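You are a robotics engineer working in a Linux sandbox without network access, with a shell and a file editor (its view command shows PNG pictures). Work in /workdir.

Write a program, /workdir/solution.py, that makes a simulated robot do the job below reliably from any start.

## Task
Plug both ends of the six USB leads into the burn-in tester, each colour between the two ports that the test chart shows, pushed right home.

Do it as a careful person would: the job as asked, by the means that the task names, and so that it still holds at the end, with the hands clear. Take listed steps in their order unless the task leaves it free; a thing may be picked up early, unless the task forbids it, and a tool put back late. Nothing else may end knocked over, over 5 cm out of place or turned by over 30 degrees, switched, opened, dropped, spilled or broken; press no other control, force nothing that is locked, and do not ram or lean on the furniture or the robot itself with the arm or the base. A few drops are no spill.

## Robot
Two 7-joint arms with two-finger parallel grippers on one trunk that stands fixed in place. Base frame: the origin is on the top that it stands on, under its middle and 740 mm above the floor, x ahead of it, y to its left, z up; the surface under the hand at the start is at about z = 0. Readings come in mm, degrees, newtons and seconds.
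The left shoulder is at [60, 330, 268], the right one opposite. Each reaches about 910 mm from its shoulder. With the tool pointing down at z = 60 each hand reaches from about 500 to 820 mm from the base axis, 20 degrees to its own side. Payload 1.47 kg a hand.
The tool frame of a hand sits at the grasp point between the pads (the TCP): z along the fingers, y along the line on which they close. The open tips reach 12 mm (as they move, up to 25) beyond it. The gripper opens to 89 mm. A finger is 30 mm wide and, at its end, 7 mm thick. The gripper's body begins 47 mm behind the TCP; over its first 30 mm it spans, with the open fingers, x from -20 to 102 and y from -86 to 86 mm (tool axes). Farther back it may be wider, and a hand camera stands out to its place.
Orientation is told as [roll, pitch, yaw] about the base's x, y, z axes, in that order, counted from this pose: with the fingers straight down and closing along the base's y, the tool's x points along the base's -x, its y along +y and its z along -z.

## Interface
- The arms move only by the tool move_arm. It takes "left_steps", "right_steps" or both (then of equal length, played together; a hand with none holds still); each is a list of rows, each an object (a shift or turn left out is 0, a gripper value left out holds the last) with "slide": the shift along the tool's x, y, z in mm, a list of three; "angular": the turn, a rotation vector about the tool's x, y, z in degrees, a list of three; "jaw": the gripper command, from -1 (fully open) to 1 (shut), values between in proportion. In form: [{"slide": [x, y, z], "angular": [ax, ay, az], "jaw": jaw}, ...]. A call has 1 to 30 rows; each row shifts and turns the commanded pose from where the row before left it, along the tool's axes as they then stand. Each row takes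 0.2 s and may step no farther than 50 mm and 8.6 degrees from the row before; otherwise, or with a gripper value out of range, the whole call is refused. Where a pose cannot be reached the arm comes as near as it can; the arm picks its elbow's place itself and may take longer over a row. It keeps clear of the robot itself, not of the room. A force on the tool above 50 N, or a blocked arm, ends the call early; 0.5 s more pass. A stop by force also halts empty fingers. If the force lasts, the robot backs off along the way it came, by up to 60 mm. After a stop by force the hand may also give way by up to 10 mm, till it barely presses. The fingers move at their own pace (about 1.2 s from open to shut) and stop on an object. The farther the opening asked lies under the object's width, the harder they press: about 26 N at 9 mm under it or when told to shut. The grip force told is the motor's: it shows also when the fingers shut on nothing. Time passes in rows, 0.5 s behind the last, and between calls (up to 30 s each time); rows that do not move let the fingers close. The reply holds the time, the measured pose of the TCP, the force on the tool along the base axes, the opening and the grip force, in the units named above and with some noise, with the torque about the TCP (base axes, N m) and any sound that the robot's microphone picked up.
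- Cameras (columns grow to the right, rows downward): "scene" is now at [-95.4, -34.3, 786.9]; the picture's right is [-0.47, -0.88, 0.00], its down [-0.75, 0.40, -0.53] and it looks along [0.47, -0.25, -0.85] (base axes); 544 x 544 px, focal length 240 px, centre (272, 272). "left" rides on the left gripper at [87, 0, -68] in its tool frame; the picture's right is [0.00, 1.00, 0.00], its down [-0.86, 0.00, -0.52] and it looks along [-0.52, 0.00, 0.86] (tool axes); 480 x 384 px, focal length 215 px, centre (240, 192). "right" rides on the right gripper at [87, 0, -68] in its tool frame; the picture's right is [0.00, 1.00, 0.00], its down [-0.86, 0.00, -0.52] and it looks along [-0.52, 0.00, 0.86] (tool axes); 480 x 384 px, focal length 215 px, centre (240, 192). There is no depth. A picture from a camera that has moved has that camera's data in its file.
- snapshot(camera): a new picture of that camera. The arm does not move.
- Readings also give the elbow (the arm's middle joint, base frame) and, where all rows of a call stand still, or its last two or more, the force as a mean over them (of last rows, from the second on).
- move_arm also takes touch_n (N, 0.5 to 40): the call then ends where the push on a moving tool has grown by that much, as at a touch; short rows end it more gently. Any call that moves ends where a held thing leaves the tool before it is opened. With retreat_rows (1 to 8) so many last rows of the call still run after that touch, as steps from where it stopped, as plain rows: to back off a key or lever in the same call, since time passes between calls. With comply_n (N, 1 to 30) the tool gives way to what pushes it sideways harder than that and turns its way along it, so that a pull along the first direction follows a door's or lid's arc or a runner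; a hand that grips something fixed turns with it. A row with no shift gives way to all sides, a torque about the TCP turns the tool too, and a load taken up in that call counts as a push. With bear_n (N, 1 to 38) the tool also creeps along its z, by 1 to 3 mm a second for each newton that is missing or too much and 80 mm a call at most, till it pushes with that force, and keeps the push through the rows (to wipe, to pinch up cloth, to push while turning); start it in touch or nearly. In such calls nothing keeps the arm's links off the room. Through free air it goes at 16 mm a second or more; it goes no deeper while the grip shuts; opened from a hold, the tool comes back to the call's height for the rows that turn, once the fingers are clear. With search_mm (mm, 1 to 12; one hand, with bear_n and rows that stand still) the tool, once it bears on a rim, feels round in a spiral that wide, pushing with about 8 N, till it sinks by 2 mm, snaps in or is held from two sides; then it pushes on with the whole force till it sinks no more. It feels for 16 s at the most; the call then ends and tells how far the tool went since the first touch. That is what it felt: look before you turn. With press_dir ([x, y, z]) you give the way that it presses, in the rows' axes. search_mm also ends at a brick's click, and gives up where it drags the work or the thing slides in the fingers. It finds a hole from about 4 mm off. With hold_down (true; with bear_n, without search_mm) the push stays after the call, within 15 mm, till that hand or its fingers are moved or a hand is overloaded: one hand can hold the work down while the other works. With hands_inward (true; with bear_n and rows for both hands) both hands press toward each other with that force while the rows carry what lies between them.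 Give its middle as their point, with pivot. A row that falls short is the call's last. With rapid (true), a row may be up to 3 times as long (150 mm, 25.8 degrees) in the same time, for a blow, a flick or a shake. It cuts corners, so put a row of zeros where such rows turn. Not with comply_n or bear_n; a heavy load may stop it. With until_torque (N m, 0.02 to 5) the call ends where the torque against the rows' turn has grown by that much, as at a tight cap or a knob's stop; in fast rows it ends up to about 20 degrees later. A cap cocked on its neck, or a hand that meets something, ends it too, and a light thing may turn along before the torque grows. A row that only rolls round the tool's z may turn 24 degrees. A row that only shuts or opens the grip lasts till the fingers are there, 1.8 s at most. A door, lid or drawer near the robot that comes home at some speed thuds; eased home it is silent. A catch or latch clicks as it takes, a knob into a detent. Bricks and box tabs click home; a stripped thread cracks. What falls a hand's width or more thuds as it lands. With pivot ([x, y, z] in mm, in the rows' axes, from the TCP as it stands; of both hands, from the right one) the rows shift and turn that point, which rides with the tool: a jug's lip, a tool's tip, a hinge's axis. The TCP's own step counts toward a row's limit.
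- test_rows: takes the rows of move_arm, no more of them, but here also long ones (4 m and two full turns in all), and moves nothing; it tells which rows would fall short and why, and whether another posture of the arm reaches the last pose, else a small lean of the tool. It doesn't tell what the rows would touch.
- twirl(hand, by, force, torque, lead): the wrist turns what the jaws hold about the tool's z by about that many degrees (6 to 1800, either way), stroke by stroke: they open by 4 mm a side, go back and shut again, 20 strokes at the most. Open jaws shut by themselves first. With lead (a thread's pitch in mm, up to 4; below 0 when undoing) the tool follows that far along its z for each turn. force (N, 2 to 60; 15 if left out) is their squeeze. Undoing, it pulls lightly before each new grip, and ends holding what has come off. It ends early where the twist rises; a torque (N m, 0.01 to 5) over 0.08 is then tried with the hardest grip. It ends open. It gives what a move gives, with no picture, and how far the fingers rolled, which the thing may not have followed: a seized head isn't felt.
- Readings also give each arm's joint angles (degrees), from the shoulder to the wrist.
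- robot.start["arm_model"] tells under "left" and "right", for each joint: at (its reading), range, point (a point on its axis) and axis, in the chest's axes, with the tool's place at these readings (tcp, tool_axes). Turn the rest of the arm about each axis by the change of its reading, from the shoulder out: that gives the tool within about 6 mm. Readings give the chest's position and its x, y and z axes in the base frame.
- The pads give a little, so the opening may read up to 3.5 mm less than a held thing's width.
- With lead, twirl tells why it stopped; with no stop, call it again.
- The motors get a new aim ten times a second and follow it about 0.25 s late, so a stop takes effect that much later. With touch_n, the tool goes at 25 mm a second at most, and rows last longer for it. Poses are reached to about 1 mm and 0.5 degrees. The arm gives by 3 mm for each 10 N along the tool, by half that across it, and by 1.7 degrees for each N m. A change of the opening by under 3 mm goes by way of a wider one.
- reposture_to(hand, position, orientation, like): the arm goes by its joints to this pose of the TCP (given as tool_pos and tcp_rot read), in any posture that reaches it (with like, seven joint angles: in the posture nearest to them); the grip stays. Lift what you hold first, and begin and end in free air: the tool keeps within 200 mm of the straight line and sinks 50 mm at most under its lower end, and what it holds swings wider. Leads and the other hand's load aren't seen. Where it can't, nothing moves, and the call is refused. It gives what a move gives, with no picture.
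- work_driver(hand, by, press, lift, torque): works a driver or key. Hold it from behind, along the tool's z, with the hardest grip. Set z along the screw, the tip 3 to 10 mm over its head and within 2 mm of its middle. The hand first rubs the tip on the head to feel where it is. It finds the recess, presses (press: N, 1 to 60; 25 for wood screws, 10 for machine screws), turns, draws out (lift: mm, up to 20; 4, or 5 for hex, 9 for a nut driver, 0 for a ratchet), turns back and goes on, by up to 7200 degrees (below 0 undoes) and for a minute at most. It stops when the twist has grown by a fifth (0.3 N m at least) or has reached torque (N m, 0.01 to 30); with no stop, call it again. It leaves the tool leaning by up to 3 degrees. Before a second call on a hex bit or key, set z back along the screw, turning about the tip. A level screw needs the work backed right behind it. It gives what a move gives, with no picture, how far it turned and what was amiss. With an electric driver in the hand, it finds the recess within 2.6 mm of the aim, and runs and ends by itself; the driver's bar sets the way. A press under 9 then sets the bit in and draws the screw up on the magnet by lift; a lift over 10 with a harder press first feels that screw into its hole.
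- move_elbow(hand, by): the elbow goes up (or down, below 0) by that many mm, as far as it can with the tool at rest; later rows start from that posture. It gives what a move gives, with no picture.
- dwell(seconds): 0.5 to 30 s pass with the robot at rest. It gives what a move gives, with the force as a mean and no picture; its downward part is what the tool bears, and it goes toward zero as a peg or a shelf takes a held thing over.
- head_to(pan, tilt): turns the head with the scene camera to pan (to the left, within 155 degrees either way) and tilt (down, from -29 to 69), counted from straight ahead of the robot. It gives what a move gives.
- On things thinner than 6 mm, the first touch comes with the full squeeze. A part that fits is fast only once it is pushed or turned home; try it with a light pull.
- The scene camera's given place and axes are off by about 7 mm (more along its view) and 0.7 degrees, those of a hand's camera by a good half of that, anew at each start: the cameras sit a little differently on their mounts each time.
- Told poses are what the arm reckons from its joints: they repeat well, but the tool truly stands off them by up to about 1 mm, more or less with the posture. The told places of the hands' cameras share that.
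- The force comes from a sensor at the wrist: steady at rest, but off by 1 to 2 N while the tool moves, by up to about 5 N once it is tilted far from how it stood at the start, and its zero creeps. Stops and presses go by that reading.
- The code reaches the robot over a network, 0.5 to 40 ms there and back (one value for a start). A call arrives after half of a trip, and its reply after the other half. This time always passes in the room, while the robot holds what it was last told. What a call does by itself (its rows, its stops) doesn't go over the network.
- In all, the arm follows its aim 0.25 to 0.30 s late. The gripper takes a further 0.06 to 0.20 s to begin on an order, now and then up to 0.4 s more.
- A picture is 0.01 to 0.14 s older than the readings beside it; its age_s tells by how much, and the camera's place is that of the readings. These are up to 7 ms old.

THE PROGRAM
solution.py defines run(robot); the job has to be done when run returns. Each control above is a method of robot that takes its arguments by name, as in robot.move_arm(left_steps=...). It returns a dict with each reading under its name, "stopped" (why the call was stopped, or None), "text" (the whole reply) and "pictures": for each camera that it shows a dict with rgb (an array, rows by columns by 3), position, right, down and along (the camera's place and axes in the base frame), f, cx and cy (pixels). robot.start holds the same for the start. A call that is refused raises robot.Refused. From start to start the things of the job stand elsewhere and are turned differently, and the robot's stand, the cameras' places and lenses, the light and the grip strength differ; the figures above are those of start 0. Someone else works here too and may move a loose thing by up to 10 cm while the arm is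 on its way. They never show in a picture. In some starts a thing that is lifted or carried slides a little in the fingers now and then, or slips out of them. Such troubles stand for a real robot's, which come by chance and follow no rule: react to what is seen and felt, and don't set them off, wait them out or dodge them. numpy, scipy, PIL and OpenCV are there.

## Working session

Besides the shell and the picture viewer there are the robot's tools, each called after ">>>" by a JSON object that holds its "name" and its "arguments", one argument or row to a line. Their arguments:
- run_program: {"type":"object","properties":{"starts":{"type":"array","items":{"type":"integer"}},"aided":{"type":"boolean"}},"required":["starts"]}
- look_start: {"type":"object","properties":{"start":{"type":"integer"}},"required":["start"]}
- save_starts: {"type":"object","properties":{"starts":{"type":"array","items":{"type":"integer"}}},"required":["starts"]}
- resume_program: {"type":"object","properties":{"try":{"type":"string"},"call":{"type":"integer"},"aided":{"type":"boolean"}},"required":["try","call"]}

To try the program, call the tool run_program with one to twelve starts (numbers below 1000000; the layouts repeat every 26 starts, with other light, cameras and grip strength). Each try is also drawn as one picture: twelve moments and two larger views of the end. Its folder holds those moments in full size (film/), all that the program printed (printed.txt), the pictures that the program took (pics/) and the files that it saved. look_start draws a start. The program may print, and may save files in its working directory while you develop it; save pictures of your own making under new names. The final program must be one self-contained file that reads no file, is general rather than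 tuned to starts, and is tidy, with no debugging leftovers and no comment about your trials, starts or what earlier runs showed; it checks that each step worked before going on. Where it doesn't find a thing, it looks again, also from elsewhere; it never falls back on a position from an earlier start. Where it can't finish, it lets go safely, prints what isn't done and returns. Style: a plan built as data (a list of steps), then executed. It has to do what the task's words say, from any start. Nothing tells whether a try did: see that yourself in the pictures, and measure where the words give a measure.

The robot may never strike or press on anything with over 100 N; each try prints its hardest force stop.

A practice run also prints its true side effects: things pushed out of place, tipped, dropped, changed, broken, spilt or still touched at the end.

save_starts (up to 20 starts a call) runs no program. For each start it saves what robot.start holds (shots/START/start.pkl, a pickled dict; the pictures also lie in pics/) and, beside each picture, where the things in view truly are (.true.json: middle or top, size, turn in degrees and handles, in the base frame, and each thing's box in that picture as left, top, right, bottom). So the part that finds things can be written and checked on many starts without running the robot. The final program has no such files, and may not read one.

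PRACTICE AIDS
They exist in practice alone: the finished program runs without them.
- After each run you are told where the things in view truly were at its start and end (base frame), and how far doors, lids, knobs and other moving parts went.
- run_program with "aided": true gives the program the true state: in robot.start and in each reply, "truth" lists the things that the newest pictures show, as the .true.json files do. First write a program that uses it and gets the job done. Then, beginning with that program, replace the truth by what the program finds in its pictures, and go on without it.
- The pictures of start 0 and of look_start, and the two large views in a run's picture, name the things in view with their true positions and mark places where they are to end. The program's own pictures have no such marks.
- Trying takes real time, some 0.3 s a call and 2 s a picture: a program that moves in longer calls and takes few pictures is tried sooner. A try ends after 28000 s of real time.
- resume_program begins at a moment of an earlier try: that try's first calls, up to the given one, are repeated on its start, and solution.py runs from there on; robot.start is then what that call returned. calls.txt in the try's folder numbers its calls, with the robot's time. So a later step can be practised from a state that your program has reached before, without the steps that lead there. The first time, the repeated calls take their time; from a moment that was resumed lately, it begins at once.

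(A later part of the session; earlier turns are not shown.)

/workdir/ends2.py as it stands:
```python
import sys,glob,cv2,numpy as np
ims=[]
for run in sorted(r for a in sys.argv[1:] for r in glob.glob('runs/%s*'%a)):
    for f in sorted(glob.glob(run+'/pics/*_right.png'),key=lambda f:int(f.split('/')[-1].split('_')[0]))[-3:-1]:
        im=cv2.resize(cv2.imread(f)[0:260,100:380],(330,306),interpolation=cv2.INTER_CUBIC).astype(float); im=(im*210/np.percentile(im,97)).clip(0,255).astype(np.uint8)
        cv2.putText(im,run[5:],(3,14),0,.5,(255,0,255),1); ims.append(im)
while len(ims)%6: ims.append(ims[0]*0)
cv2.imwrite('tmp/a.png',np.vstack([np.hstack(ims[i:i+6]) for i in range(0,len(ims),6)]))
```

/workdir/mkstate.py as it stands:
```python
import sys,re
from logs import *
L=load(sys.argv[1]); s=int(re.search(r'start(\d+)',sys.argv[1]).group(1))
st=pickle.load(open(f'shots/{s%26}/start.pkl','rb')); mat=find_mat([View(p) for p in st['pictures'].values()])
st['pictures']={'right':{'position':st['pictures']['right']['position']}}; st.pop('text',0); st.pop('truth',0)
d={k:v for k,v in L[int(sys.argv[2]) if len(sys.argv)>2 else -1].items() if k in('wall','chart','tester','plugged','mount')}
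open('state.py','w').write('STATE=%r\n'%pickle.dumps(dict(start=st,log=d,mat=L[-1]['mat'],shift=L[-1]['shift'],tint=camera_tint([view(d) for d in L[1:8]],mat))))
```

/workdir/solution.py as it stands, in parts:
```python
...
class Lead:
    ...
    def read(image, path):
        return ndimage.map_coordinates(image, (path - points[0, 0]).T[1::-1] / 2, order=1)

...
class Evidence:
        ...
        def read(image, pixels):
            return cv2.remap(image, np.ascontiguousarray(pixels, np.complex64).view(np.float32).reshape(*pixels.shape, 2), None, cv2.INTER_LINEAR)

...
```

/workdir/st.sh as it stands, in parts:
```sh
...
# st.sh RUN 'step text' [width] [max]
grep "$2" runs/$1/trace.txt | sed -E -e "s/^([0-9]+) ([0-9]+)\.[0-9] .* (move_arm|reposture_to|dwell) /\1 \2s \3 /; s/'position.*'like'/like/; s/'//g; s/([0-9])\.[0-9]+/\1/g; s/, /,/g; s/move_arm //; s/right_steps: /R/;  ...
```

```bash
cd /workdir; for d in runs/055*; do echo $d; grep -e " slim " -e " wide " $d/notes.txt; awk '{d=$2-p; p=$2; if ($0 ~ /slim plug home.*search_mm/) print $1, d, $0}' $d/trace.txt | sed -E "s/^([0-9]+ [0-9.]+) .*bear_n.: ([0-9.]+).* F /   \1 \2 F /; s/stopped in row . \(right hand\)://; s/the commanded pose[^{]*//; s/'//g; s/the right tool went since the first touch//" | cut -c1-150; done
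```

```text
runs/055_start208
white wide 0.7 13.0 ['snap'] [-0.5  1.5]
white slim -0.4 8.2 ['snap'] [-0.2  1.3]
 again slim  [ 343.3 -332.7   50. ]
white slim 1.6 9.2 ['snap'] [1.4 3.2]
 again slim  [ 345.5 -331.5   49.7]
white slim 2.3 10.1 ['snap'] [-0.2  3.1]
green wide 2.0 14.0 ['snap'] [-1.1 -3.8]
green slim -0.3 7.4 ['snap'] [ -3.9 -12. ]
 again slim  [ 337.4 -332.    49.9]
green slim 0.8 0.2 [''] [-0.9  1.8]
green slim 0.2 7.4 ['snap'] [ -1.8 -12.5]
 again slim  [ 355.7 -325.7   49.8]
green slim 1.3 7.6 ['snap'] [-2.6 -5.6]
   114 14.3 3.8 F [0.28, -0.1, 3.78] w 12.7   it sank and bears again, or is held from two sides; {: [-3.1, -1.2, -4.0]}
   125 14.3 3.6 F [0.19, -1.0, 3.57] w 12.7   it sank and bears again, or is held from two sides; {: [-5.3, -1.1, -2.8]}
   134 15.8 3.5 F [-0.01, -1.3, 3.34] w 12.3   it sank and bears again, or is held from two sides; {: [-4.6, 1.2, -2.6]}
   211 9.6 3.9 F [0.51, -0.76, 3.43] w 12.3   it sank and bears again, or is held from two sides; {: [3.6, 4.0, -1.4]}
   224 17.2 3.5 F [0.06, -1.24, 3.03] w 12.3   {: [-0.6, 0.9, 0.7]}
   230 10.8 3.5 F [0.27, -1.11, 3.19] w 12.3   it sank and bears again, or is held from two sides; {: [3.0, 0.4, -2.6]}
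   243 5.2 3.5 F [0.88, -0.89, 3.11] w 12.3   it sank and bears again, or is held from two sides; {: [0.8, 1.7, -1.0]}
runs/055_start305
green wide 3.8 13.0 ['snap'] [0.1 2.9]
green slim 0.1 9.3 ['snap'] [ -4.2 -10.2]
 again slim  [ 363.1 -408.2   50.9]
green slim 1.5 8.8 ['snap'] [-2.4 -3.3]
 again slim  [ 378.7 -404.1   50.2]
green slim 2.0 4.0 [''] [-2.3 -1.6]
green slim 2.4 9.5 [''] [-1.4 -5.6]
green slim 3.9 9.1 [''] [-0.5  1.8]
green slim 5.5 12.9 [''] [-0.4 -6.9]
   157 17.1 3.7 F [0.02, 0.36, 3.57] w 12.4   {: [4.0, 1.7, -2.9]}
   170 10.5 3.5 F [-0.26, -0.1, 3.64] w 12.4   it sank and bears again, or is held from two sides; {: [0.4, 2.5, -2.3]}
   182 17.2 3.6 F [-0.1, 0.05, 3.33] w 12.4   {: [1.0, 1.7, -2.1]}
   188 17.2 3.5 F [-0.05, 0.64, 3.57] w 12.4   {: [1.6, -0.4, -3.1]}
runs/055_start383
green wide 3.1 12.4 ['snap'] [-0.3  2.3]
green slim -0.7 8.9 [''] [-2.9 -2.2]
green slim 5.3 13.7 [''] [-0.3 -1.1]
   157 17.2 3.8 F [0.9, 0.49, 4.04] w 12.5   {: [-1.2, 1.6, -3.7]}
runs/055_start435
green wide 0.8 11.9 ['snap'] [ 0.6 -0.6]
green slim -1.7 9.9 [''] [-6.8 -1.6]
green slim 5.5 14.1 [''] [-0.2 -0.9]
   157 17.1 3.5 F [1.05, 0.4, 3.01] w 12.5   {: [-1.1, 3.9, -4.3]}
```

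```bash
cd /workdir && export OMP_NUM_THREADS=1 OPENBLAS_NUM_THREADS=1; cp -r src tmp/src_055; cp tmp/src_gap/* src/; ./final.sh; python -c "import solution"; diff tmp/final_053.py solution.py; cp solution.py tmp/final_056.py
```

```text
unused []
undefined set() lines 2566 longest 157
1472a1473
>         self.trapped = set()    # those that have been seen under the tester
1559a1561
>         self.trapped |= {colour for colour, lead in self.leads.items() if lead.gap_to(self.room.tester) < 0}
2015c2017
<         self.wanted_gap = 0    # between the lead and the tester
---
>         self.caught = False    # whether the lead has ever failed to come along
2025a2028,2032
>     @property
>     def wanted_gap(self):
>         """Between the lead and the tester, whose edge may still pinch a lead that has lain under it."""
>         return 10 if self.caught else 5 * (self.colour in self.bench.trapped and not self.setbacks)
> 
2044,2045c2051
<         if isinstance(trouble, Caught):
<             self.wanted_gap = 10.0
---
>         self.caught |= isinstance(trouble, Caught)
2158c2164
<             if clear > 20 and (gaps > np.array([self.wanted_gap + 15, 28]) - 12 * (self.setbacks > 3)).all():
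---
>             if clear > 20 and (gaps > np.array([15 + 10 * self.caught, 28]) - 12 * (self.setbacks > 3)).all():
```

>>> {"name": "run_program", "arguments": {
  "starts": [443,444,445,446,447,448,449,450,451,452,453,454]
}}

```text
start 443: the program ran to its end; ended at 1066 s after 596 calls; force stops 0; side effects: none; picture: runs/056_start443/film.png
truly, at the start (base frame, mm): red usb lead middle [319.0, -153.0, 2.0]; red wide plug middle [460.0, -132.0, 4.0], turned -81.0 degrees; yellow usb lead middle [454.0, -509.0, 2.0]; yellow wide plug middle [594.0, -532.0, 4.0], turned -100.0 degrees; yellow slim plug middle [315.0, -492.0, 4.0], turned -94.0 degrees; green usb lead middle [286.0, -76.0, 2.0]; green wide plug middle [424.0, -41.0, 4.0], turned -76.0 degrees; green slim plug middle [151.0, -109.0, 4.0], turned -76.0 degrees; blue usb lead middle [445.0, -587.0, 2.0]; blue wide plug middle [587.0, -574.0, 4.0], turned -84.0 degrees; blue slim plug middle [306.0, -601.0, 4.0], turned -84.0 degrees; white usb lead middle [396.0, -109.0, 2.0]; white wide plug middle [539.0, -106.0, 4.0], turned -89.0 degrees; white slim plug middle [257.0, -112.0, 4.0], turned -89.0 degrees; black usb lead middle [376.0, -458.0, 2.0]; black wide plug middle [513.0, -419.0, 4.0], turned -74.0 degrees
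truly, at the end (base frame, mm): red usb lead middle [341.0, -246.0, 130.0]; red wide plug middle [323.0, -204.0, 57.0], turned -57.0 degrees; red slim plug middle [322.0, -294.0, 58.0], turned -56.0 degrees; yellow usb lead middle [328.0, -220.0, 130.0]; yellow wide plug middle [343.0, -236.0, 57.0], turned -58.0 degrees; yellow slim plug middle [282.0, -229.0, 58.0], turned -59.0 degrees; green usb lead middle [368.0, -311.0, 134.0]; green wide plug middle [363.0, -268.0, 57.0], turned -58.0 degrees; green slim plug middle [362.0, -359.0, 58.0], turned -57.0 degrees; blue usb lead middle [356.0, -278.0, 131.0]; blue wide plug middle [383.0, -300.0, 57.0], turned -58.0 degrees; blue slim plug middle [302.0, -261.0, 58.0], turned -59.0 degrees; white usb lead middle [402.0, -358.0, 134.0]; white wide plug middle [403.0, -333.0, 57.0], turned -59.0 degrees; white slim plug middle [382.0, -391.0, 58.0], turned -57.0 degrees; black usb lead middle [380.0, -322.0, 82.0]

start 444: the program ran to its end; ended at 1369 s after 765 calls; force stops 0; side effects: none; picture: runs/056_start444/film.png
truly, at the start (base frame, mm): red usb lead middle [384.0, -17.0, 2.0]; red wide plug middle [526.0, -16.0, 4.0], turned -89.0 degrees; red slim plug middle [244.0, -18.0, 4.0], turned -89.0 degrees; yellow usb lead middle [302.0, -399.0, 2.0]; yellow wide plug middle [441.0, -421.0, 4.0], turned -95.0 degrees; green usb lead middle [389.0, 91.0, 2.0]; green wide plug middle [531.0, 98.0, 4.0], turned -87.0 degrees; blue usb lead middle [377.0, -440.0, 2.0]; blue wide plug middle [519.0, -437.0, 4.0], turned -89.0 degrees; blue slim plug middle [237.0, -442.0, 4.0], turned -89.0 degrees; white usb lead middle [285.0, -40.0, 4.0]; white wide plug middle [406.0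, 31.0, 4.0], turned -55.0 degrees; black usb lead middle [358.0, -391.0, 4.0]; black wide plug middle [499.0, -374.0, 4.0], turned -84.0 degrees; black slim plug middle [219.0, -404.0, 4.0], turned -88.0 degrees; small round bulb middle [515.0, 149.0, 44.0], turned -90.0 degrees
truly, at the end (base frame, mm): red usb lead middle [438.0, -152.0, 131.0]; red wide plug middle [457.0, -112.0, 57.0], turned -103.0 degrees; red slim plug middle [393.0, -175.0, 58.0], turned -102.0 degrees; yellow usb lead middle [458.0, -107.0, 104.0]; yellow wide plug middle [449.0, -149.0, 57.0], turned -104.0 degrees; yellow slim plug middle [410.0, -101.0, 58.0], turned -103.0 degrees; green usb lead middle [422.0, -225.0, 131.0]; green wide plug middle [440.0, -186.0, 57.0], turned -103.0 degrees; green slim plug middle [375.0, -249.0, 58.0], turned -102.0 degrees; blue usb lead middle [428.0, -179.0, 132.0]; blue wide plug middle [431.0, -223.0, 57.0], turned -105.0 degrees; blue slim plug middle [402.0, -137.0, 58.0], turned -105.0 degrees; white usb lead middle [409.0, -282.0, 132.0]; white wide plug middle [422.0, -260.0, 57.0], turned -104.0 degrees; white slim plug middle [366.0, -286.0, 58.0], turned -102.0 degrees; black usb lead middle [423.0, -241.0, 93.0]

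start 445: the program ran to its end; ended at 1320 s after 753 calls; force stops 0; side effects: none; picture: runs/056_start445/film.png
truly, at the start (base frame, mm): red usb lead middle [374.0, -229.0, 2.0]; red wide plug middle [510.0, -271.0, 5.0], turned -105.0 degrees; red slim plug middle [241.0, -194.0, 4.0], turned -98.0 degrees; yellow usb lead middle [330.0, -510.0, 2.0]; yellow wide plug middle [458.0, -574.0, 4.0], turned -117.0 degrees; green usb lead middle [263.0, -88.0, 2.0]; green wide plug middle [405.0, -100.0, 4.0], turned -95.0 degrees; green slim plug middle [124.0, -76.0, 4.0], turned -95.0 degrees; blue usb lead middle [511.0, -612.0, 2.0]; blue wide plug middle [653.0, -605.0, 4.0], turned -87.0 degrees; blue slim plug middle [372.0, -620.0, 4.0], turned -87.0 degrees; white usb lead middle [301.0, -225.0, 4.0]; white wide plug middle [443.0, -215.0, 4.0], turned -85.0 degrees; black usb lead middle [388.0, -490.0, 3.0]; black wide plug middle [530.0, -481.0, 4.0], turned -87.0 degrees; black slim plug middle [249.0, -498.0, 4.0], turned -88.0 degrees
truly, at the end (base frame, mm): red usb lead middle [418.0, -316.0, 130.0]; red wide plug middle [425.0, -272.0, 57.0], turned -91.0 degrees; red slim plug middle [375.0, -347.0, 58.0], turned -91.0 degrees; yellow usb lead middle [421.0, -291.0, 93.0]; yellow wide plug middle [424.0, -310.0, 57.0], turned -92.0 degrees; yellow slim plug middle [377.0, -271.0, 58.0], turned -92.0 degrees; green usb lead middle [423.0, -405.0, 117.0]; green wide plug middle [423.0, -348.0, 57.0], turned -91.0 degrees; green slim plug middle [373.0, -423.0, 58.0], turned -91.0 degrees; blue usb lead middle [416.0, -340.0, 128.0]; blue wide plug middle [422.0, -387.0, 57.0], turned -93.0 degrees; blue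 slim plug middle [376.0, -309.0, 58.0], turned -93.0 degrees; white usb lead middle [405.0, -441.0, 133.0]; white wide plug middle [421.0, -425.0, 57.0], turned -91.0 degrees; white slim plug middle [371.0, -461.0, 58.0], turned -90.0 degrees; black usb lead middle [409.0, -424.0, 133.0]

start 446: the program ran to its end; ended at 1723 s after 951 calls; force stops 0; side effects: none; picture: runs/056_start446/film.png
truly, at the start (base frame, mm): red usb lead middle [269.0, -394.0, 2.0]; red wide plug middle [408.0, -363.0, 4.0], turned -78.0 degrees; red slim plug middle [133.0, -424.0, 4.0], turned -78.0 degrees; yellow usb lead middle [227.0, -697.0, 3.0]; yellow wide plug middle [369.0, -682.0, 4.0], turned -86.0 degrees; yellow slim plug middle [90.0, -717.0, 4.0], turned -82.0 degrees; green usb lead middle [220.0, -172.0, 2.0]; green wide plug middle [363.0, -174.0, 4.0], turned -91.0 degrees; green slim plug middle [81.0, -171.0, 4.0], turned -91.0 degrees; blue usb lead middle [189.0, -693.0, 2.0]; blue wide plug middle [321.0, -746.0, 4.0], turned -108.0 degrees; blue slim plug middle [60.0, -647.0, 4.0], turned -100.0 degrees; white usb lead middle [178.0, -242.0, 2.0]; white wide plug middle [320.0, -235.0, 4.0], turned -87.0 degrees; white slim plug middle [38.0, -250.0, 4.0], turned -87.0 degrees; black usb lead middle [284.0, -563.0, 2.0]
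truly, at the end (base frame, mm): red usb lead middle [278.0, -402.0, 130.0]; red wide plug middle [290.0, -359.0, 57.0], turned -98.0 degrees; red slim plug middle [234.0, -429.0, 58.0], turned -95.0 degrees; yellow usb lead middle [280.0, -372.0, 132.0]; yellow wide plug middle [286.0, -396.0, 57.0], turned -96.0 degrees; yellow slim plug middle [242.0, -353.0, 58.0], turned -97.0 degrees; green usb lead middle [265.0, -466.0, 131.0]; green wide plug middle [282.0, -434.0, 57.0], turned -96.0 degrees; green slim plug middle [226.0, -504.0, 58.0], turned -95.0 degrees; blue usb lead middle [274.0, -426.0, 129.0]; blue wide plug middle [278.0, -472.0, 57.0], turned -98.0 degrees; blue slim plug middle [238.0, -391.0, 58.0], turned -97.0 degrees; white usb lead middle [259.0, -536.0, 133.0]; white wide plug middle [274.0, -510.0, 57.0], turned -95.0 degrees; white slim plug middle [221.0, -542.0, 58.0], turned -95.0 degrees; black usb lead middle [262.0, -478.0, 81.0]

start 447: the program ran to its end; ended at 1253 s after 711 calls; force stops 0; side effects: none; picture: runs/056_start447/film.png
truly, at the start (base frame, mm): red usb lead middle [388.0, -238.0, 2.0]; red wide plug middle [527.0, -266.0, 4.0], turned -101.0 degrees; red slim plug middle [251.0, -210.0, 4.0], turned -102.0 degrees; yellow usb lead middle [273.0, -535.0, 2.0]; yellow wide plug middle [413.0, -543.0, 4.0], turned -85.0 degrees; yellow slim plug middle [135.0, -516.0, 4.0], turned -94.0 degrees; green usb lead middle [297.0, -108.0, 2.0]; green wide plug middle [439.0, -102.0, 4.0], turned -88.0 degrees; blue usb lead middle [398.0, -608.0, 2.0]; blue wide plug middle [540.0, -604.0, 4.0], turned -88.0 degrees; blue slim plug middle [258.0, -612.0, 4.0], turned -88.0 degrees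; white usb lead middle [286.0, -173.0, 2.0]; white wide plug middle [425.0, -139.0, 4.0], turned -76.0 degrees; white slim plug middle [151.0, -206.0, 4.0], turned -76.0 degrees; black usb lead middle [359.0, -521.0, 3.0]; black wide plug middle [499.0, -497.0, 4.0], turned -81.0 degrees
truly, at the end (base frame, mm): red usb lead middle [405.0, -284.0, 128.0]; red wide plug middle [397.0, -235.0, 57.0], turned -74.0 degrees; red slim plug middle [370.0, -321.0, 58.0], turned -75.0 degrees; yellow usb lead middle [392.0, -250.0, 132.0]; yellow wide plug middle [407.0, -272.0, 57.0], turned -77.0 degrees; yellow slim plug middle [350.0, -247.0, 58.0], turned -76.0 degrees; green usb lead middle [426.0, -362.0, 86.0]; green wide plug middle [416.0, -308.0, 57.0], turned -76.0 degrees; green slim plug middle [389.0, -394.0, 58.0], turned -73.0 degrees; blue usb lead middle [408.0, -301.0, 128.0]; blue wide plug middle [426.0, -345.0, 57.0], turned -76.0 degrees; blue slim plug middle [360.0, -283.0, 58.0], turned -76.0 degrees; white usb lead middle [427.0, -404.0, 135.0]; white wide plug middle [436.0, -382.0, 57.0], turned -76.0 degrees; white slim plug middle [399.0, -431.0, 58.0], turned -74.0 degrees; black usb lead middle [424.0, -372.0, 99.0]

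start 448: the program ran to its end; ended at 1248 s after 695 calls; force stops 0; side effects: none; picture: runs/056_start448/film.png
truly, at the start (base frame, mm): red usb lead middle [308.0, -240.0, 2.0]; red wide plug middle [450.0, -248.0, 4.0], turned -93.0 degrees; red slim plug middle [168.0, -234.0, 4.0], turned -93.0 degrees; yellow usb lead middle [265.0, -567.0, 2.0]; yellow wide plug middle [407.0, -579.0, 4.0], turned -95.0 degrees; yellow slim plug middle [126.0, -556.0, 4.0], turned -95.0 degrees; green usb lead middle [209.0, -134.0, 2.0]; green wide plug middle [350.0, -153.0, 4.0], turned -98.0 degrees; green slim plug middle [71.0, -115.0, 4.0], turned -98.0 degrees; blue usb lead middle [233.0, -689.0, 2.0]; blue wide plug middle [375.0, -675.0, 4.0], turned -84.0 degrees; blue slim plug middle [95.0, -703.0, 4.0], turned -84.0 degrees; white usb lead middle [398.0, -180.0, 2.0]; white wide plug middle [540.0, -171.0, 4.0], turned -86.0 degrees; white slim plug middle [259.0, -188.0, 4.0], turned -86.0 degrees; black usb lead middle [296.0, -524.0, 2.0]
truly, at the end (base frame, mm): red usb lead middle [305.0, -332.0, 74.0]; red wide plug middle [315.0, -274.0, 57.0], turned -88.0 degrees; red slim plug middle [269.0, -352.0, 58.0], turned -90.0 degrees; yellow usb lead middle [307.0, -290.0, 132.0]; yellow wide plug middle [316.0, -313.0, 57.0], turned -88.0 degrees; yellow slim plug middle [266.0, -276.0, 58.0], turned -89.0 degrees; green usb lead middle [314.0, -407.0, 85.0]; green wide plug middle [317.0, -351.0, 57.0], turned -87.0 degrees; green slim plug middle [272.0, -428.0, 58.0], turned -87.0 degrees; blue usb lead middle [310.0, -346.0, 130.0]; blue wide plug middle [319.0, -389.0, 57.0], turned -88.0 degrees; blue slim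 plug middle [268.0, -314.0, 58.0], turned -89.0 degrees; white usb lead middle [310.0, -452.0, 133.0]; white wide plug middle [320.0, -427.0, 57.0], turned -86.0 degrees; white slim plug middle [273.0, -466.0, 58.0], turned -88.0 degrees; black usb lead middle [304.0, -396.0, 92.0]

start 449: the program ran to its end; ended at 1250 s after 722 calls; force stops 0; side effects: none; picture: runs/056_start449/film.png
truly, at the start (base frame, mm): red usb lead middle [326.0, -18.0, 2.0]; red wide plug middle [467.0, -5.0, 4.0], turned -88.0 degrees; red slim plug middle [186.0, -27.0, 4.0], turned -88.0 degrees; yellow usb lead middle [337.0, -379.0, 4.0]; yellow wide plug middle [476.0, -407.0, 4.0], turned -100.0 degrees; green usb lead middle [256.0, 25.0, 2.0]; green wide plug middle [392.0, 65.0, 4.0], turned -73.0 degrees; green slim plug middle [122.0, -16.0, 4.0], turned -73.0 degrees; blue usb lead middle [449.0, -468.0, 2.0]; blue wide plug middle [591.0, -463.0, 4.0], turned -88.0 degrees; blue slim plug middle [309.0, -472.0, 4.0], turned -88.0 degrees; white usb lead middle [369.0, -24.0, 3.0]; white wide plug middle [506.0, -57.0, 4.0], turned -97.0 degrees; white slim plug middle [237.0, 19.0, 6.0], turned -109.0 degrees; black usb lead middle [391.0, -381.0, 2.0]; black wide plug middle [529.0, -346.0, 4.0], turned -79.0 degrees
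truly, at the end (base frame, mm): red usb lead middle [397.0, -177.0, 133.0]; red wide plug middle [418.0, -139.0, 57.0], turned -100.0 degrees; red slim plug middle [358.0, -206.0, 58.0], turned -101.0 degrees; yellow usb lead middle [395.0, -176.0, 129.0]; yellow wide plug middle [411.0, -177.0, 57.0], turned -99.0 degrees; green usb lead middle [389.0, -252.0, 131.0]; green wide plug middle [405.0, -214.0, 57.0], turned -99.0 degrees; green slim plug middle [344.0, -280.0, 58.0], turned -99.0 degrees; blue usb lead middle [390.0, -206.0, 133.0]; blue wide plug middle [398.0, -251.0, 57.0], turned -102.0 degrees; blue slim plug middle [364.0, -168.0, 58.0], turned -101.0 degrees; white usb lead middle [379.0, -308.0, 133.0]; white wide plug middle [392.0, -289.0, 57.0], turned -100.0 degrees; white slim plug middle [337.0, -318.0, 58.0], turned -99.0 degrees; black usb lead middle [382.0, -266.0, 82.0]; black wide plug middle [385.0, -327.0, 57.0], turned -100.0 degrees

start 450: the program ran to its end; ended at 2426 s after 1333 calls; force stops 0; side effects: none; picture: runs/056_start450/film.png
truly, at the start (base frame, mm): red usb lead middle [236.0, -124.0, 2.0]; red wide plug middle [379.0, -128.0, 4.0], turned -92.0 degrees; red slim plug middle [97.0, -119.0, 4.0], turned -92.0 degrees; yellow wide plug middle [370.0, -529.0, 5.0], turned -74.0 degrees; green usb lead middle [287.0, -29.0, 2.0]; green wide plug middle [430.0, -30.0, 4.0], turned -91.0 degrees; green slim plug middle [148.0, -27.0, 4.0], turned -91.0 degrees; blue usb lead middle [378.0, -549.0, 2.0]; blue wide plug middle [520.0, -556.0, 4.0], turned -91.0 degrees; white usb lead middle [381.0, -72.0, 2.0]; white wide plug middle [522.0, -51.0, 4.0], turned -82.0 degrees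; black wide plug middle [382.0, -365.0, 5.0], turned -82.0 degrees; test chart middle [567.0, -306.0, 133.0], turned -88.0 degrees; small round bulb middle [415.0, 49.0, 44.0], turned -90.0 degrees; plug-in lamp holder middle [345.0, 49.0, 39.0], turned -90.0 degrees; lamp parts block middle [345.0, 49.0, 14.0], turned -90.0 degrees
truly, at the end (base frame, mm): red usb lead middle [294.0, -257.0, 81.0]; red wide plug middle [285.0, -214.0, 57.0], turned -83.0 degrees; red slim plug middle [244.0, -294.0, 58.0], turned -84.0 degrees; yellow usb lead middle [282.0, -240.0, 122.0]; yellow wide plug middle [289.0, -252.0, 57.0], turned -85.0 degrees; yellow slim plug middle [237.0, -218.0, 58.0], turned -86.0 degrees; green usb lead middle [296.0, -338.0, 122.0]; green wide plug middle [292.0, -290.0, 57.0], turned -84.0 degrees; green slim plug middle [250.0, -370.0, 58.0], turned -84.0 degrees; blue usb lead middle [282.0, -284.0, 128.0]; blue wide plug middle [295.0, -328.0, 57.0], turned -87.0 degrees; blue slim plug middle [240.0, -256.0, 58.0], turned -86.0 degrees; white usb lead middle [291.0, -401.0, 86.0]; white wide plug middle [298.0, -365.0, 57.0], turned -84.0 degrees; white slim plug middle [254.0, -408.0, 58.0], turned -84.0 degrees; black usb lead middle [292.0, -357.0, 127.0]
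yellow lead: bring the slim plug within reach: the slim plug stays out of reach
yellow lead: push the wide plug home: the fingers missed the wide plug
yellow lead: push the wide plug home: the fingers missed the wide plug
yellow lead: push the wide plug home: the wide plug does not go in
black lead: get the tester out of the way: there is no place for the tester
black lead: get the tester out of the way: there is no place for the tester
black lead: get the tester out of the way: there is no place for the tester
black lead: get the tester out of the way: there is no place for the tester
yellow lead: push the wide plug home: the wide plug does not go in

start 451: the program ran to its end; ended at 2469 s after 1461 calls; force stops 0; side effects: none; picture: runs/056_start451/film.png
truly, at the start (base frame, mm): red usb lead middle [302.0, -106.0, 2.0]; red wide plug middle [442.0, -80.0, 4.0], turned -80.0 degrees; yellow usb lead middle [279.0, -405.0, 4.0]; yellow wide plug middle [408.0, -346.0, 4.0], turned -69.0 degrees; green usb lead middle [294.0, 66.0, 2.0]; green wide plug middle [431.0, 104.0, 4.0], turned -75.0 degrees; green slim plug middle [159.0, 29.0, 4.0], turned -75.0 degrees; blue usb lead middle [311.0, -402.0, 2.0]; blue wide plug middle [451.0, -424.0, 4.0], turned -93.0 degrees; white usb lead middle [463.0, 17.0, 2.0]; white wide plug middle [604.0, 37.0, 4.0], turned -82.0 degrees; white slim plug middle [325.0, -3.0, 4.0], turned -82.0 degrees; black usb lead middle [307.0, -289.0, 2.0]; black wide plug middle [444.0, -247.0, 4.0], turned -73.0 degrees; small round bulb middle [465.0, 199.0, 44.0], turned -90.0 degrees; plug-in lamp holder middle [395.0, 199.0, 39.0], turned -90.0 degrees
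truly, at the end (base frame, mm): red usb lead middle [312.0, -120.0, 126.0]; red wide plug middle [318.0, -73.0, 57.0], turned -95.0 degrees; red slim plug middle [262.0, -143.0, 58.0], turned -95.0 degrees; yellow usb lead middle [310.0, -91.0, 129.0]; yellow wide plug middle [314.0, -111.0, 57.0], turned -95.0 degrees; yellow slim plug middle [269.0, -68.0, 58.0], turned -97.0 degrees; green usb lead middle [299.0, -205.0, 111.0]; green wide plug middle [310.0, -148.0, 57.0], turned -96.0 degrees; green slim plug middle [255.0, -220.0, 58.0], turned 84.0 degrees; blue usb lead middle [307.0, -140.0, 125.0]; blue wide plug middle [306.0, -186.0, 57.0], turned -97.0 degrees; blue slim plug middle [266.0, -105.0, 58.0], turned -97.0 degrees; white usb lead middle [297.0, -244.0, 87.0]; white wide plug middle [303.0, -224.0, 57.0], turned -96.0 degrees; white slim plug middle [251.0, -257.0, 58.0], turned -93.0 degrees; black usb lead middle [291.0, -193.0, 91.0]
green lead: give it to the left hand: the arm was stopped (stopped (right hand): the arm was blocked (forearm on something outside); the commanded pose is now the measured one)
green lead: give it to the left hand: the arm has no room for it
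green lead: pick it up: the slim plug is not where it was
green lead: give it to the left hand: the arm has no room for it
green lead: give it to the left hand: the arm has no room for it
green lead: give it to the left hand: the arm has no room for it
green lead: give it to the left hand: the arm has no room for it

start 452: the program ran to its end; ended at 1138 s after 665 calls; force stops 0; side effects: none; picture: runs/056_start452/film.png
truly, at the start (base frame, mm): red usb lead middle [326.0, -16.0, 2.0]; red wide plug middle [468.0, -19.0, 4.0], turned -88.0 degrees; red slim plug middle [189.0, 4.0, 4.0], turned -101.0 degrees; yellow usb lead middle [300.0, -389.0, 2.0]; yellow wide plug middle [442.0, -397.0, 4.0], turned -94.0 degrees; green usb lead middle [350.0, 65.0, 2.0]; green wide plug middle [492.0, 79.0, 4.0], turned -84.0 degrees; blue usb lead middle [382.0, -434.0, 2.0]; blue wide plug middle [525.0, -435.0, 4.0], turned -90.0 degrees; blue slim plug middle [243.0, -433.0, 4.0], turned -90.0 degrees; white usb lead middle [393.0, -6.0, 3.0]; white wide plug middle [535.0, 1.0, 4.0], turned -90.0 degrees; white slim plug middle [258.0, -35.0, 4.0], turned -71.0 degrees; black usb lead middle [443.0, -379.0, 2.0]; black wide plug middle [584.0, -394.0, 4.0], turned -96.0 degrees; black slim plug middle [304.0, -365.0, 4.0], turned -96.0 degrees
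truly, at the end (base frame, mm): red usb lead middle [334.0, -131.0, 124.0]; red wide plug middle [310.0, -95.0, 57.0], turned -57.0 degrees; red slim plug middle [311.0, -185.0, 58.0], turned -57.0 degrees; yellow usb lead middle [318.0, -116.0, 129.0]; yellow wide plug middle [331.0, -127.0, 57.0], turned -56.0 degrees; yellow slim plug middle [269.0, -121.0, 58.0], turned -58.0 degrees; green usb lead middle [368.0, -199.0, 130.0]; green wide plug middle [352.0, -159.0, 57.0], turned -57.0 degrees; green slim plug middle [353.0, -249.0, 58.0], turned -56.0 degrees; blue usb lead middle [342.0, -151.0, 126.0]; blue wide plug middle [372.0, -190.0, 57.0], turned -58.0 degrees; blue slim plug middle [290.0, -153.0, 58.0], turned -58.0 degrees; white usb lead middle [393.0, -245.0, 134.0]; white wide plug middle [393.0, -222.0, 57.0], turned -59.0 degrees; white slim plug middle [374.0, -280.0, 58.0], turned -57.0 degrees; black usb lead middle [379.0, -221.0, 129.0]

start 453: the program ran to its end; ended at 1304 s after 733 calls; force stops 0; side effects: none; picture: runs/056_start453/film.png
truly, at the start (base frame, mm): red usb lead middle [384.0, -83.0, 2.0]; red wide plug middle [527.0, -83.0, 4.0], turned -90.0 degrees; red slim plug middle [245.0, -83.0, 4.0], turned -89.0 degrees; yellow usb lead middle [437.0, -478.0, 2.0]; yellow wide plug middle [580.0, -478.0, 4.0], turned -90.0 degrees; yellow slim plug middle [298.0, -478.0, 4.0], turned -90.0 degrees; green usb lead middle [399.0, 33.0, 2.0]; green wide plug middle [541.0, 34.0, 4.0], turned -90.0 degrees; green slim plug middle [259.0, 33.0, 4.0], turned -90.0 degrees; blue usb lead middle [342.0, -505.0, 2.0]; blue wide plug middle [485.0, -509.0, 4.0], turned -92.0 degrees; blue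 slim plug middle [203.0, -501.0, 4.0], turned -92.0 degrees; white usb lead middle [263.0, -113.0, 4.0]; white wide plug middle [359.0, -18.0, 4.0], turned -30.0 degrees; white slim plug middle [133.0, -150.0, 4.0], turned -90.0 degrees; black usb lead middle [389.0, -421.0, 2.0]
truly, at the end (base frame, mm): red usb lead middle [435.0, -197.0, 132.0]; red wide plug middle [460.0, -164.0, 57.0], turned -112.0 degrees; red slim plug middle [386.0, -214.0, 58.0], turned -112.0 degrees; yellow usb lead middle [449.0, -173.0, 131.0]; yellow wide plug middle [446.0, -198.0, 57.0], turned -113.0 degrees; yellow slim plug middle [416.0, -144.0, 58.0], turned -113.0 degrees; green usb lead middle [408.0, -266.0, 131.0]; green wide plug middle [431.0, -233.0, 57.0], turned -114.0 degrees; green slim plug middle [357.0, -284.0, 58.0], turned -112.0 degrees; blue usb lead middle [419.0, -226.0, 133.0]; blue wide plug middle [416.0, -268.0, 57.0], turned -113.0 degrees; blue slim plug middle [401.0, -179.0, 58.0], turned -114.0 degrees; white usb lead middle [383.0, -317.0, 133.0]; white wide plug middle [401.0, -303.0, 57.0], turned -112.0 degrees; white slim plug middle [342.0, -319.0, 58.0], turned -111.0 degrees; black usb lead middle [397.0, -295.0, 129.0]

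start 454: the program ran to its end; ended at 1456 s after 786 calls; force stops 0; side effects: none; picture: runs/056_start454/film.png
truly, at the start (base frame, mm): red usb lead middle [323.0, -60.0, 2.0]; red wide plug middle [464.0, -39.0, 4.0], turned -83.0 degrees; red slim plug middle [188.0, -93.0, 4.0], turned -73.0 degrees; yellow usb lead middle [322.0, -387.0, 3.0]; yellow wide plug middle [455.0, -425.0, 4.0], turned -92.0 degrees; yellow slim plug middle [197.0, -329.0, 4.0], turned -110.0 degrees; green usb lead middle [354.0, 72.0, 2.0]; green wide plug middle [496.0, 70.0, 4.0], turned -90.0 degrees; green slim plug middle [215.0, 73.0, 4.0], turned -90.0 degrees; blue usb lead middle [322.0, -367.0, 2.0]; blue wide plug middle [464.0, -382.0, 4.0], turned -102.0 degrees; white usb lead middle [387.0, 5.0, 2.0]; white wide plug middle [529.0, -6.0, 4.0], turned -94.0 degrees; white slim plug middle [248.0, 15.0, 4.0], turned -94.0 degrees; black usb lead middle [384.0, -346.0, 4.0]; black wide plug middle [522.0, -312.0, 4.0], turned -74.0 degrees
truly, at the end (base frame, mm): red usb lead middle [404.0, -150.0, 132.0]; red wide plug middle [438.0, -114.0, 57.0], turned -110.0 degrees; red slim plug middle [366.0, -167.0, 58.0], turned -109.0 degrees; yellow usb lead middle [417.0, -124.0, 132.0]; yellow wide plug middle [425.0, -149.0, 57.0], turned -112.0 degrees; yellow slim plug middle [393.0, -96.0, 58.0], turned -111.0 degrees; green usb lead middle [388.0, -220.0, 131.0]; green wide plug middle [411.0, -185.0, 57.0], turned -110.0 degrees; green slim plug middle [339.0, -239.0, 58.0], turned -110.0 degrees; blue usb lead middle [400.0, -175.0, 132.0]; blue wide plug middle [398.0, -220.0, 57.0], turned -112.0 degrees; blue slim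 plug middle [379.0, -132.0, 58.0], turned -112.0 degrees; white usb lead middle [374.0, -268.0, 130.0]; white wide plug middle [384.0, -256.0, 57.0], turned -111.0 degrees; white slim plug middle [326.0, -274.0, 58.0], turned -109.0 degrees; black usb lead middle [373.0, -253.0, 131.0]
```

```bash
cd /workdir; python ends2.py 056
```

```text
(no output)
```

View /workdir/tmp/a.png

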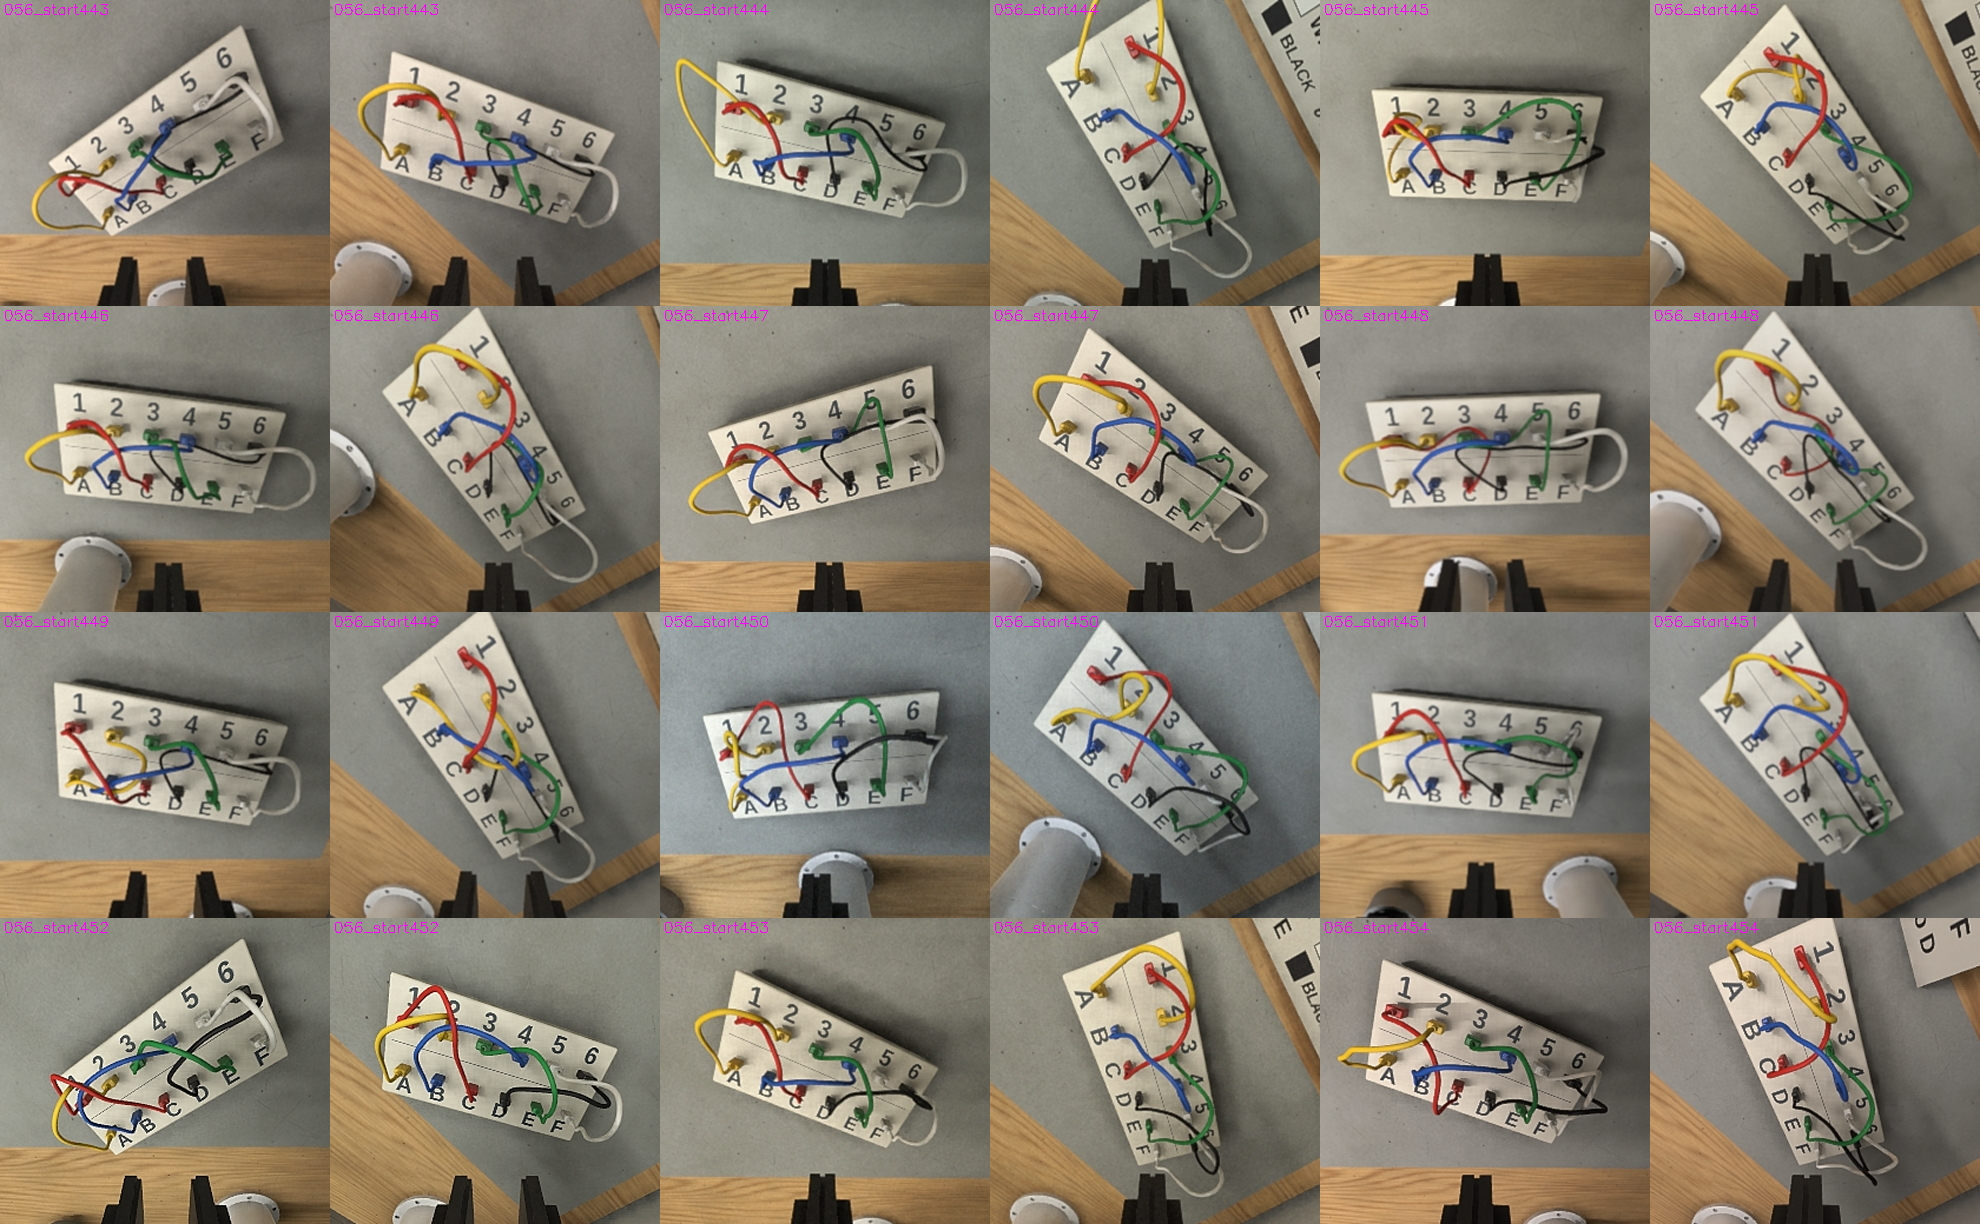

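```bash
cd /workdir && cmp solution.py runs/056_start451/solution.py && echo same; grep -n -i -E "NOTE\(|TAG\[|Spy|truth|open\(|pickle|imwrite|layout|trial" solution.py | grep -v -E "note\(" | head; grep -v -E "s (move_arm|snapshot|reposture_to|dwell|head_to)$" runs/056_start451/calls.txt | head -5; python - <<'P'
import cv2,glob,numpy as np
fs=sorted(glob.glob('runs/056_start451/pics/*_right.png'),key=lambda f:int(f.split('/')[-1].split('_')[0]))
print(len(fs)); ims=[]
for f in fs[15:87]:
    im=cv2.resize(cv2.imread(f),(200,160),interpolation=cv2.INTER_AREA); cv2.putText(im,f.split('/')[-1][:4],(3,14),0,.5,(255,0,255),1); ims.append(im)
cv2.imwrite('tmp/b.png',np.vstack([np.hstack(ims[i:i+9]) for i in range(0,72,9)]))
P
```

```text
same
718:        trial = copy(self)
719:        trial.room, trial.reply = room, dict(self.reply, right_width=opening)
720:        return any(trial.plan_entry(way.pose, way.legs, way.height)[0] >= least for way in self.untried(approaches))
1387:    """Improves poses by ever finer random trials; a stage is (poses kept, rounds, mm, pixels). Gives the best and its merit."""
1388:    random, middle, trials = np.random.default_rng(0), kind.body[0] * 0.4, 48
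1400:            moves = random.normal(size=(len(chosen), trials, 6)) @ np.linalg.cholesky(spread).transpose(0, 2, 1)
1401:            turned = (axes[:, None] @ Rotation.from_rotvec(moves[..., 3:].reshape(-1, 3)).as_matrix().reshape(-1, trials, 3, 3)).reshape(-1, 3, 3)
1403:            order = np.argsort(-merit(shifted + turned[..., 0] * middle, turned, reach).reshape(-1, trials))
1448:    trials = random.uniform((-50, -50, -12, -90, -45, -45), (50, 50, 60, 90, 45, 45), (30000, 6))
1449:    turns = Rotation.from_euler("zxy", trials[:, 3:], degrees=True).as_matrix() @ expected.R
218
```

View /workdir/runs/056_start451/film.png

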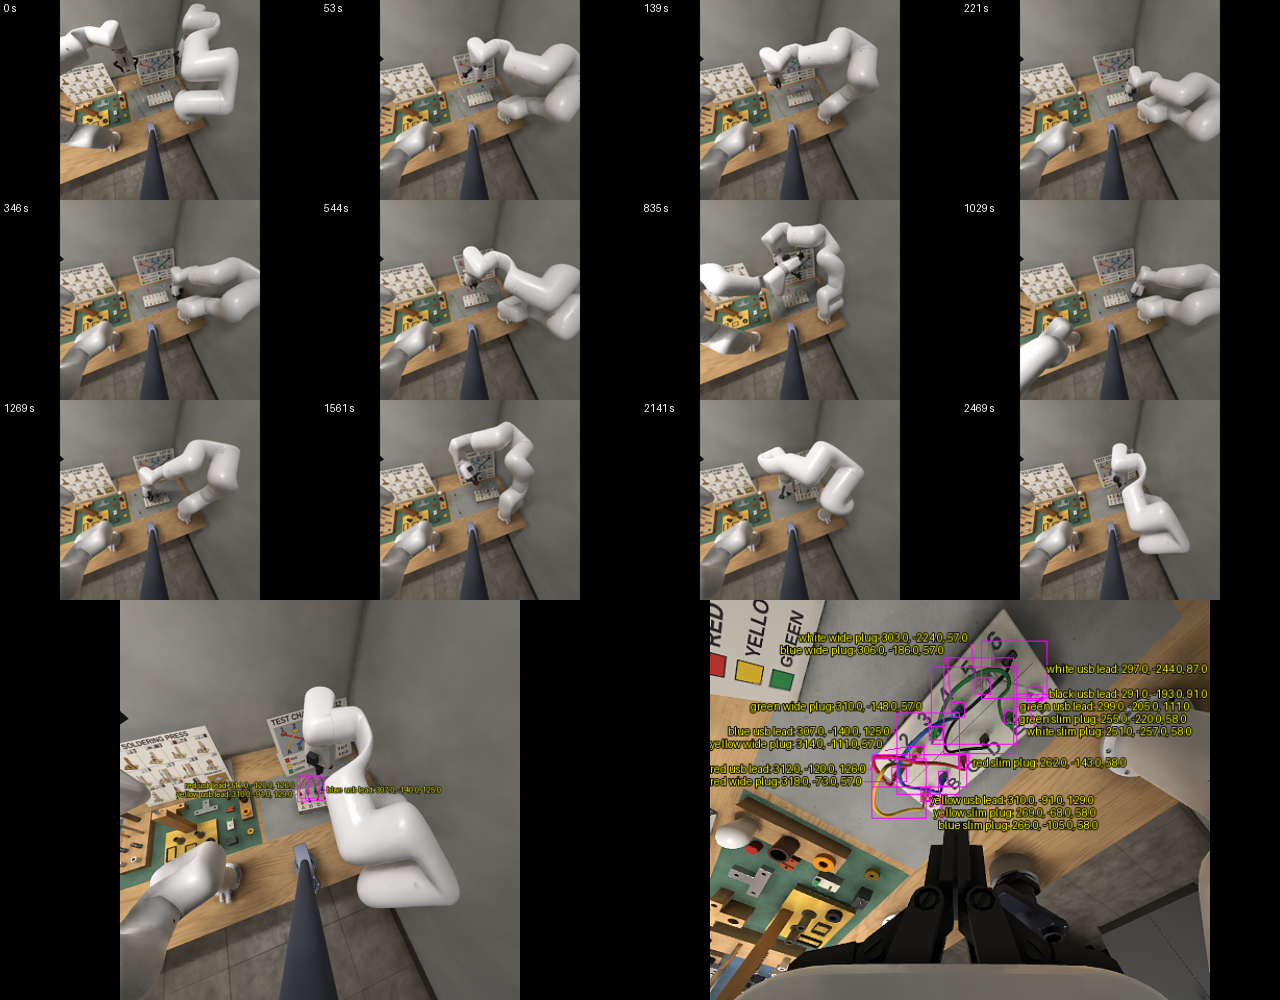

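```bash
cd /workdir && cmp solution.py tmp/final_056.py && echo same && python3 -c "import ast;ast.parse(open('solution.py').read());print('parses')" && wc -l solution.py
```

```text
same
parses
2566 solution.py
```

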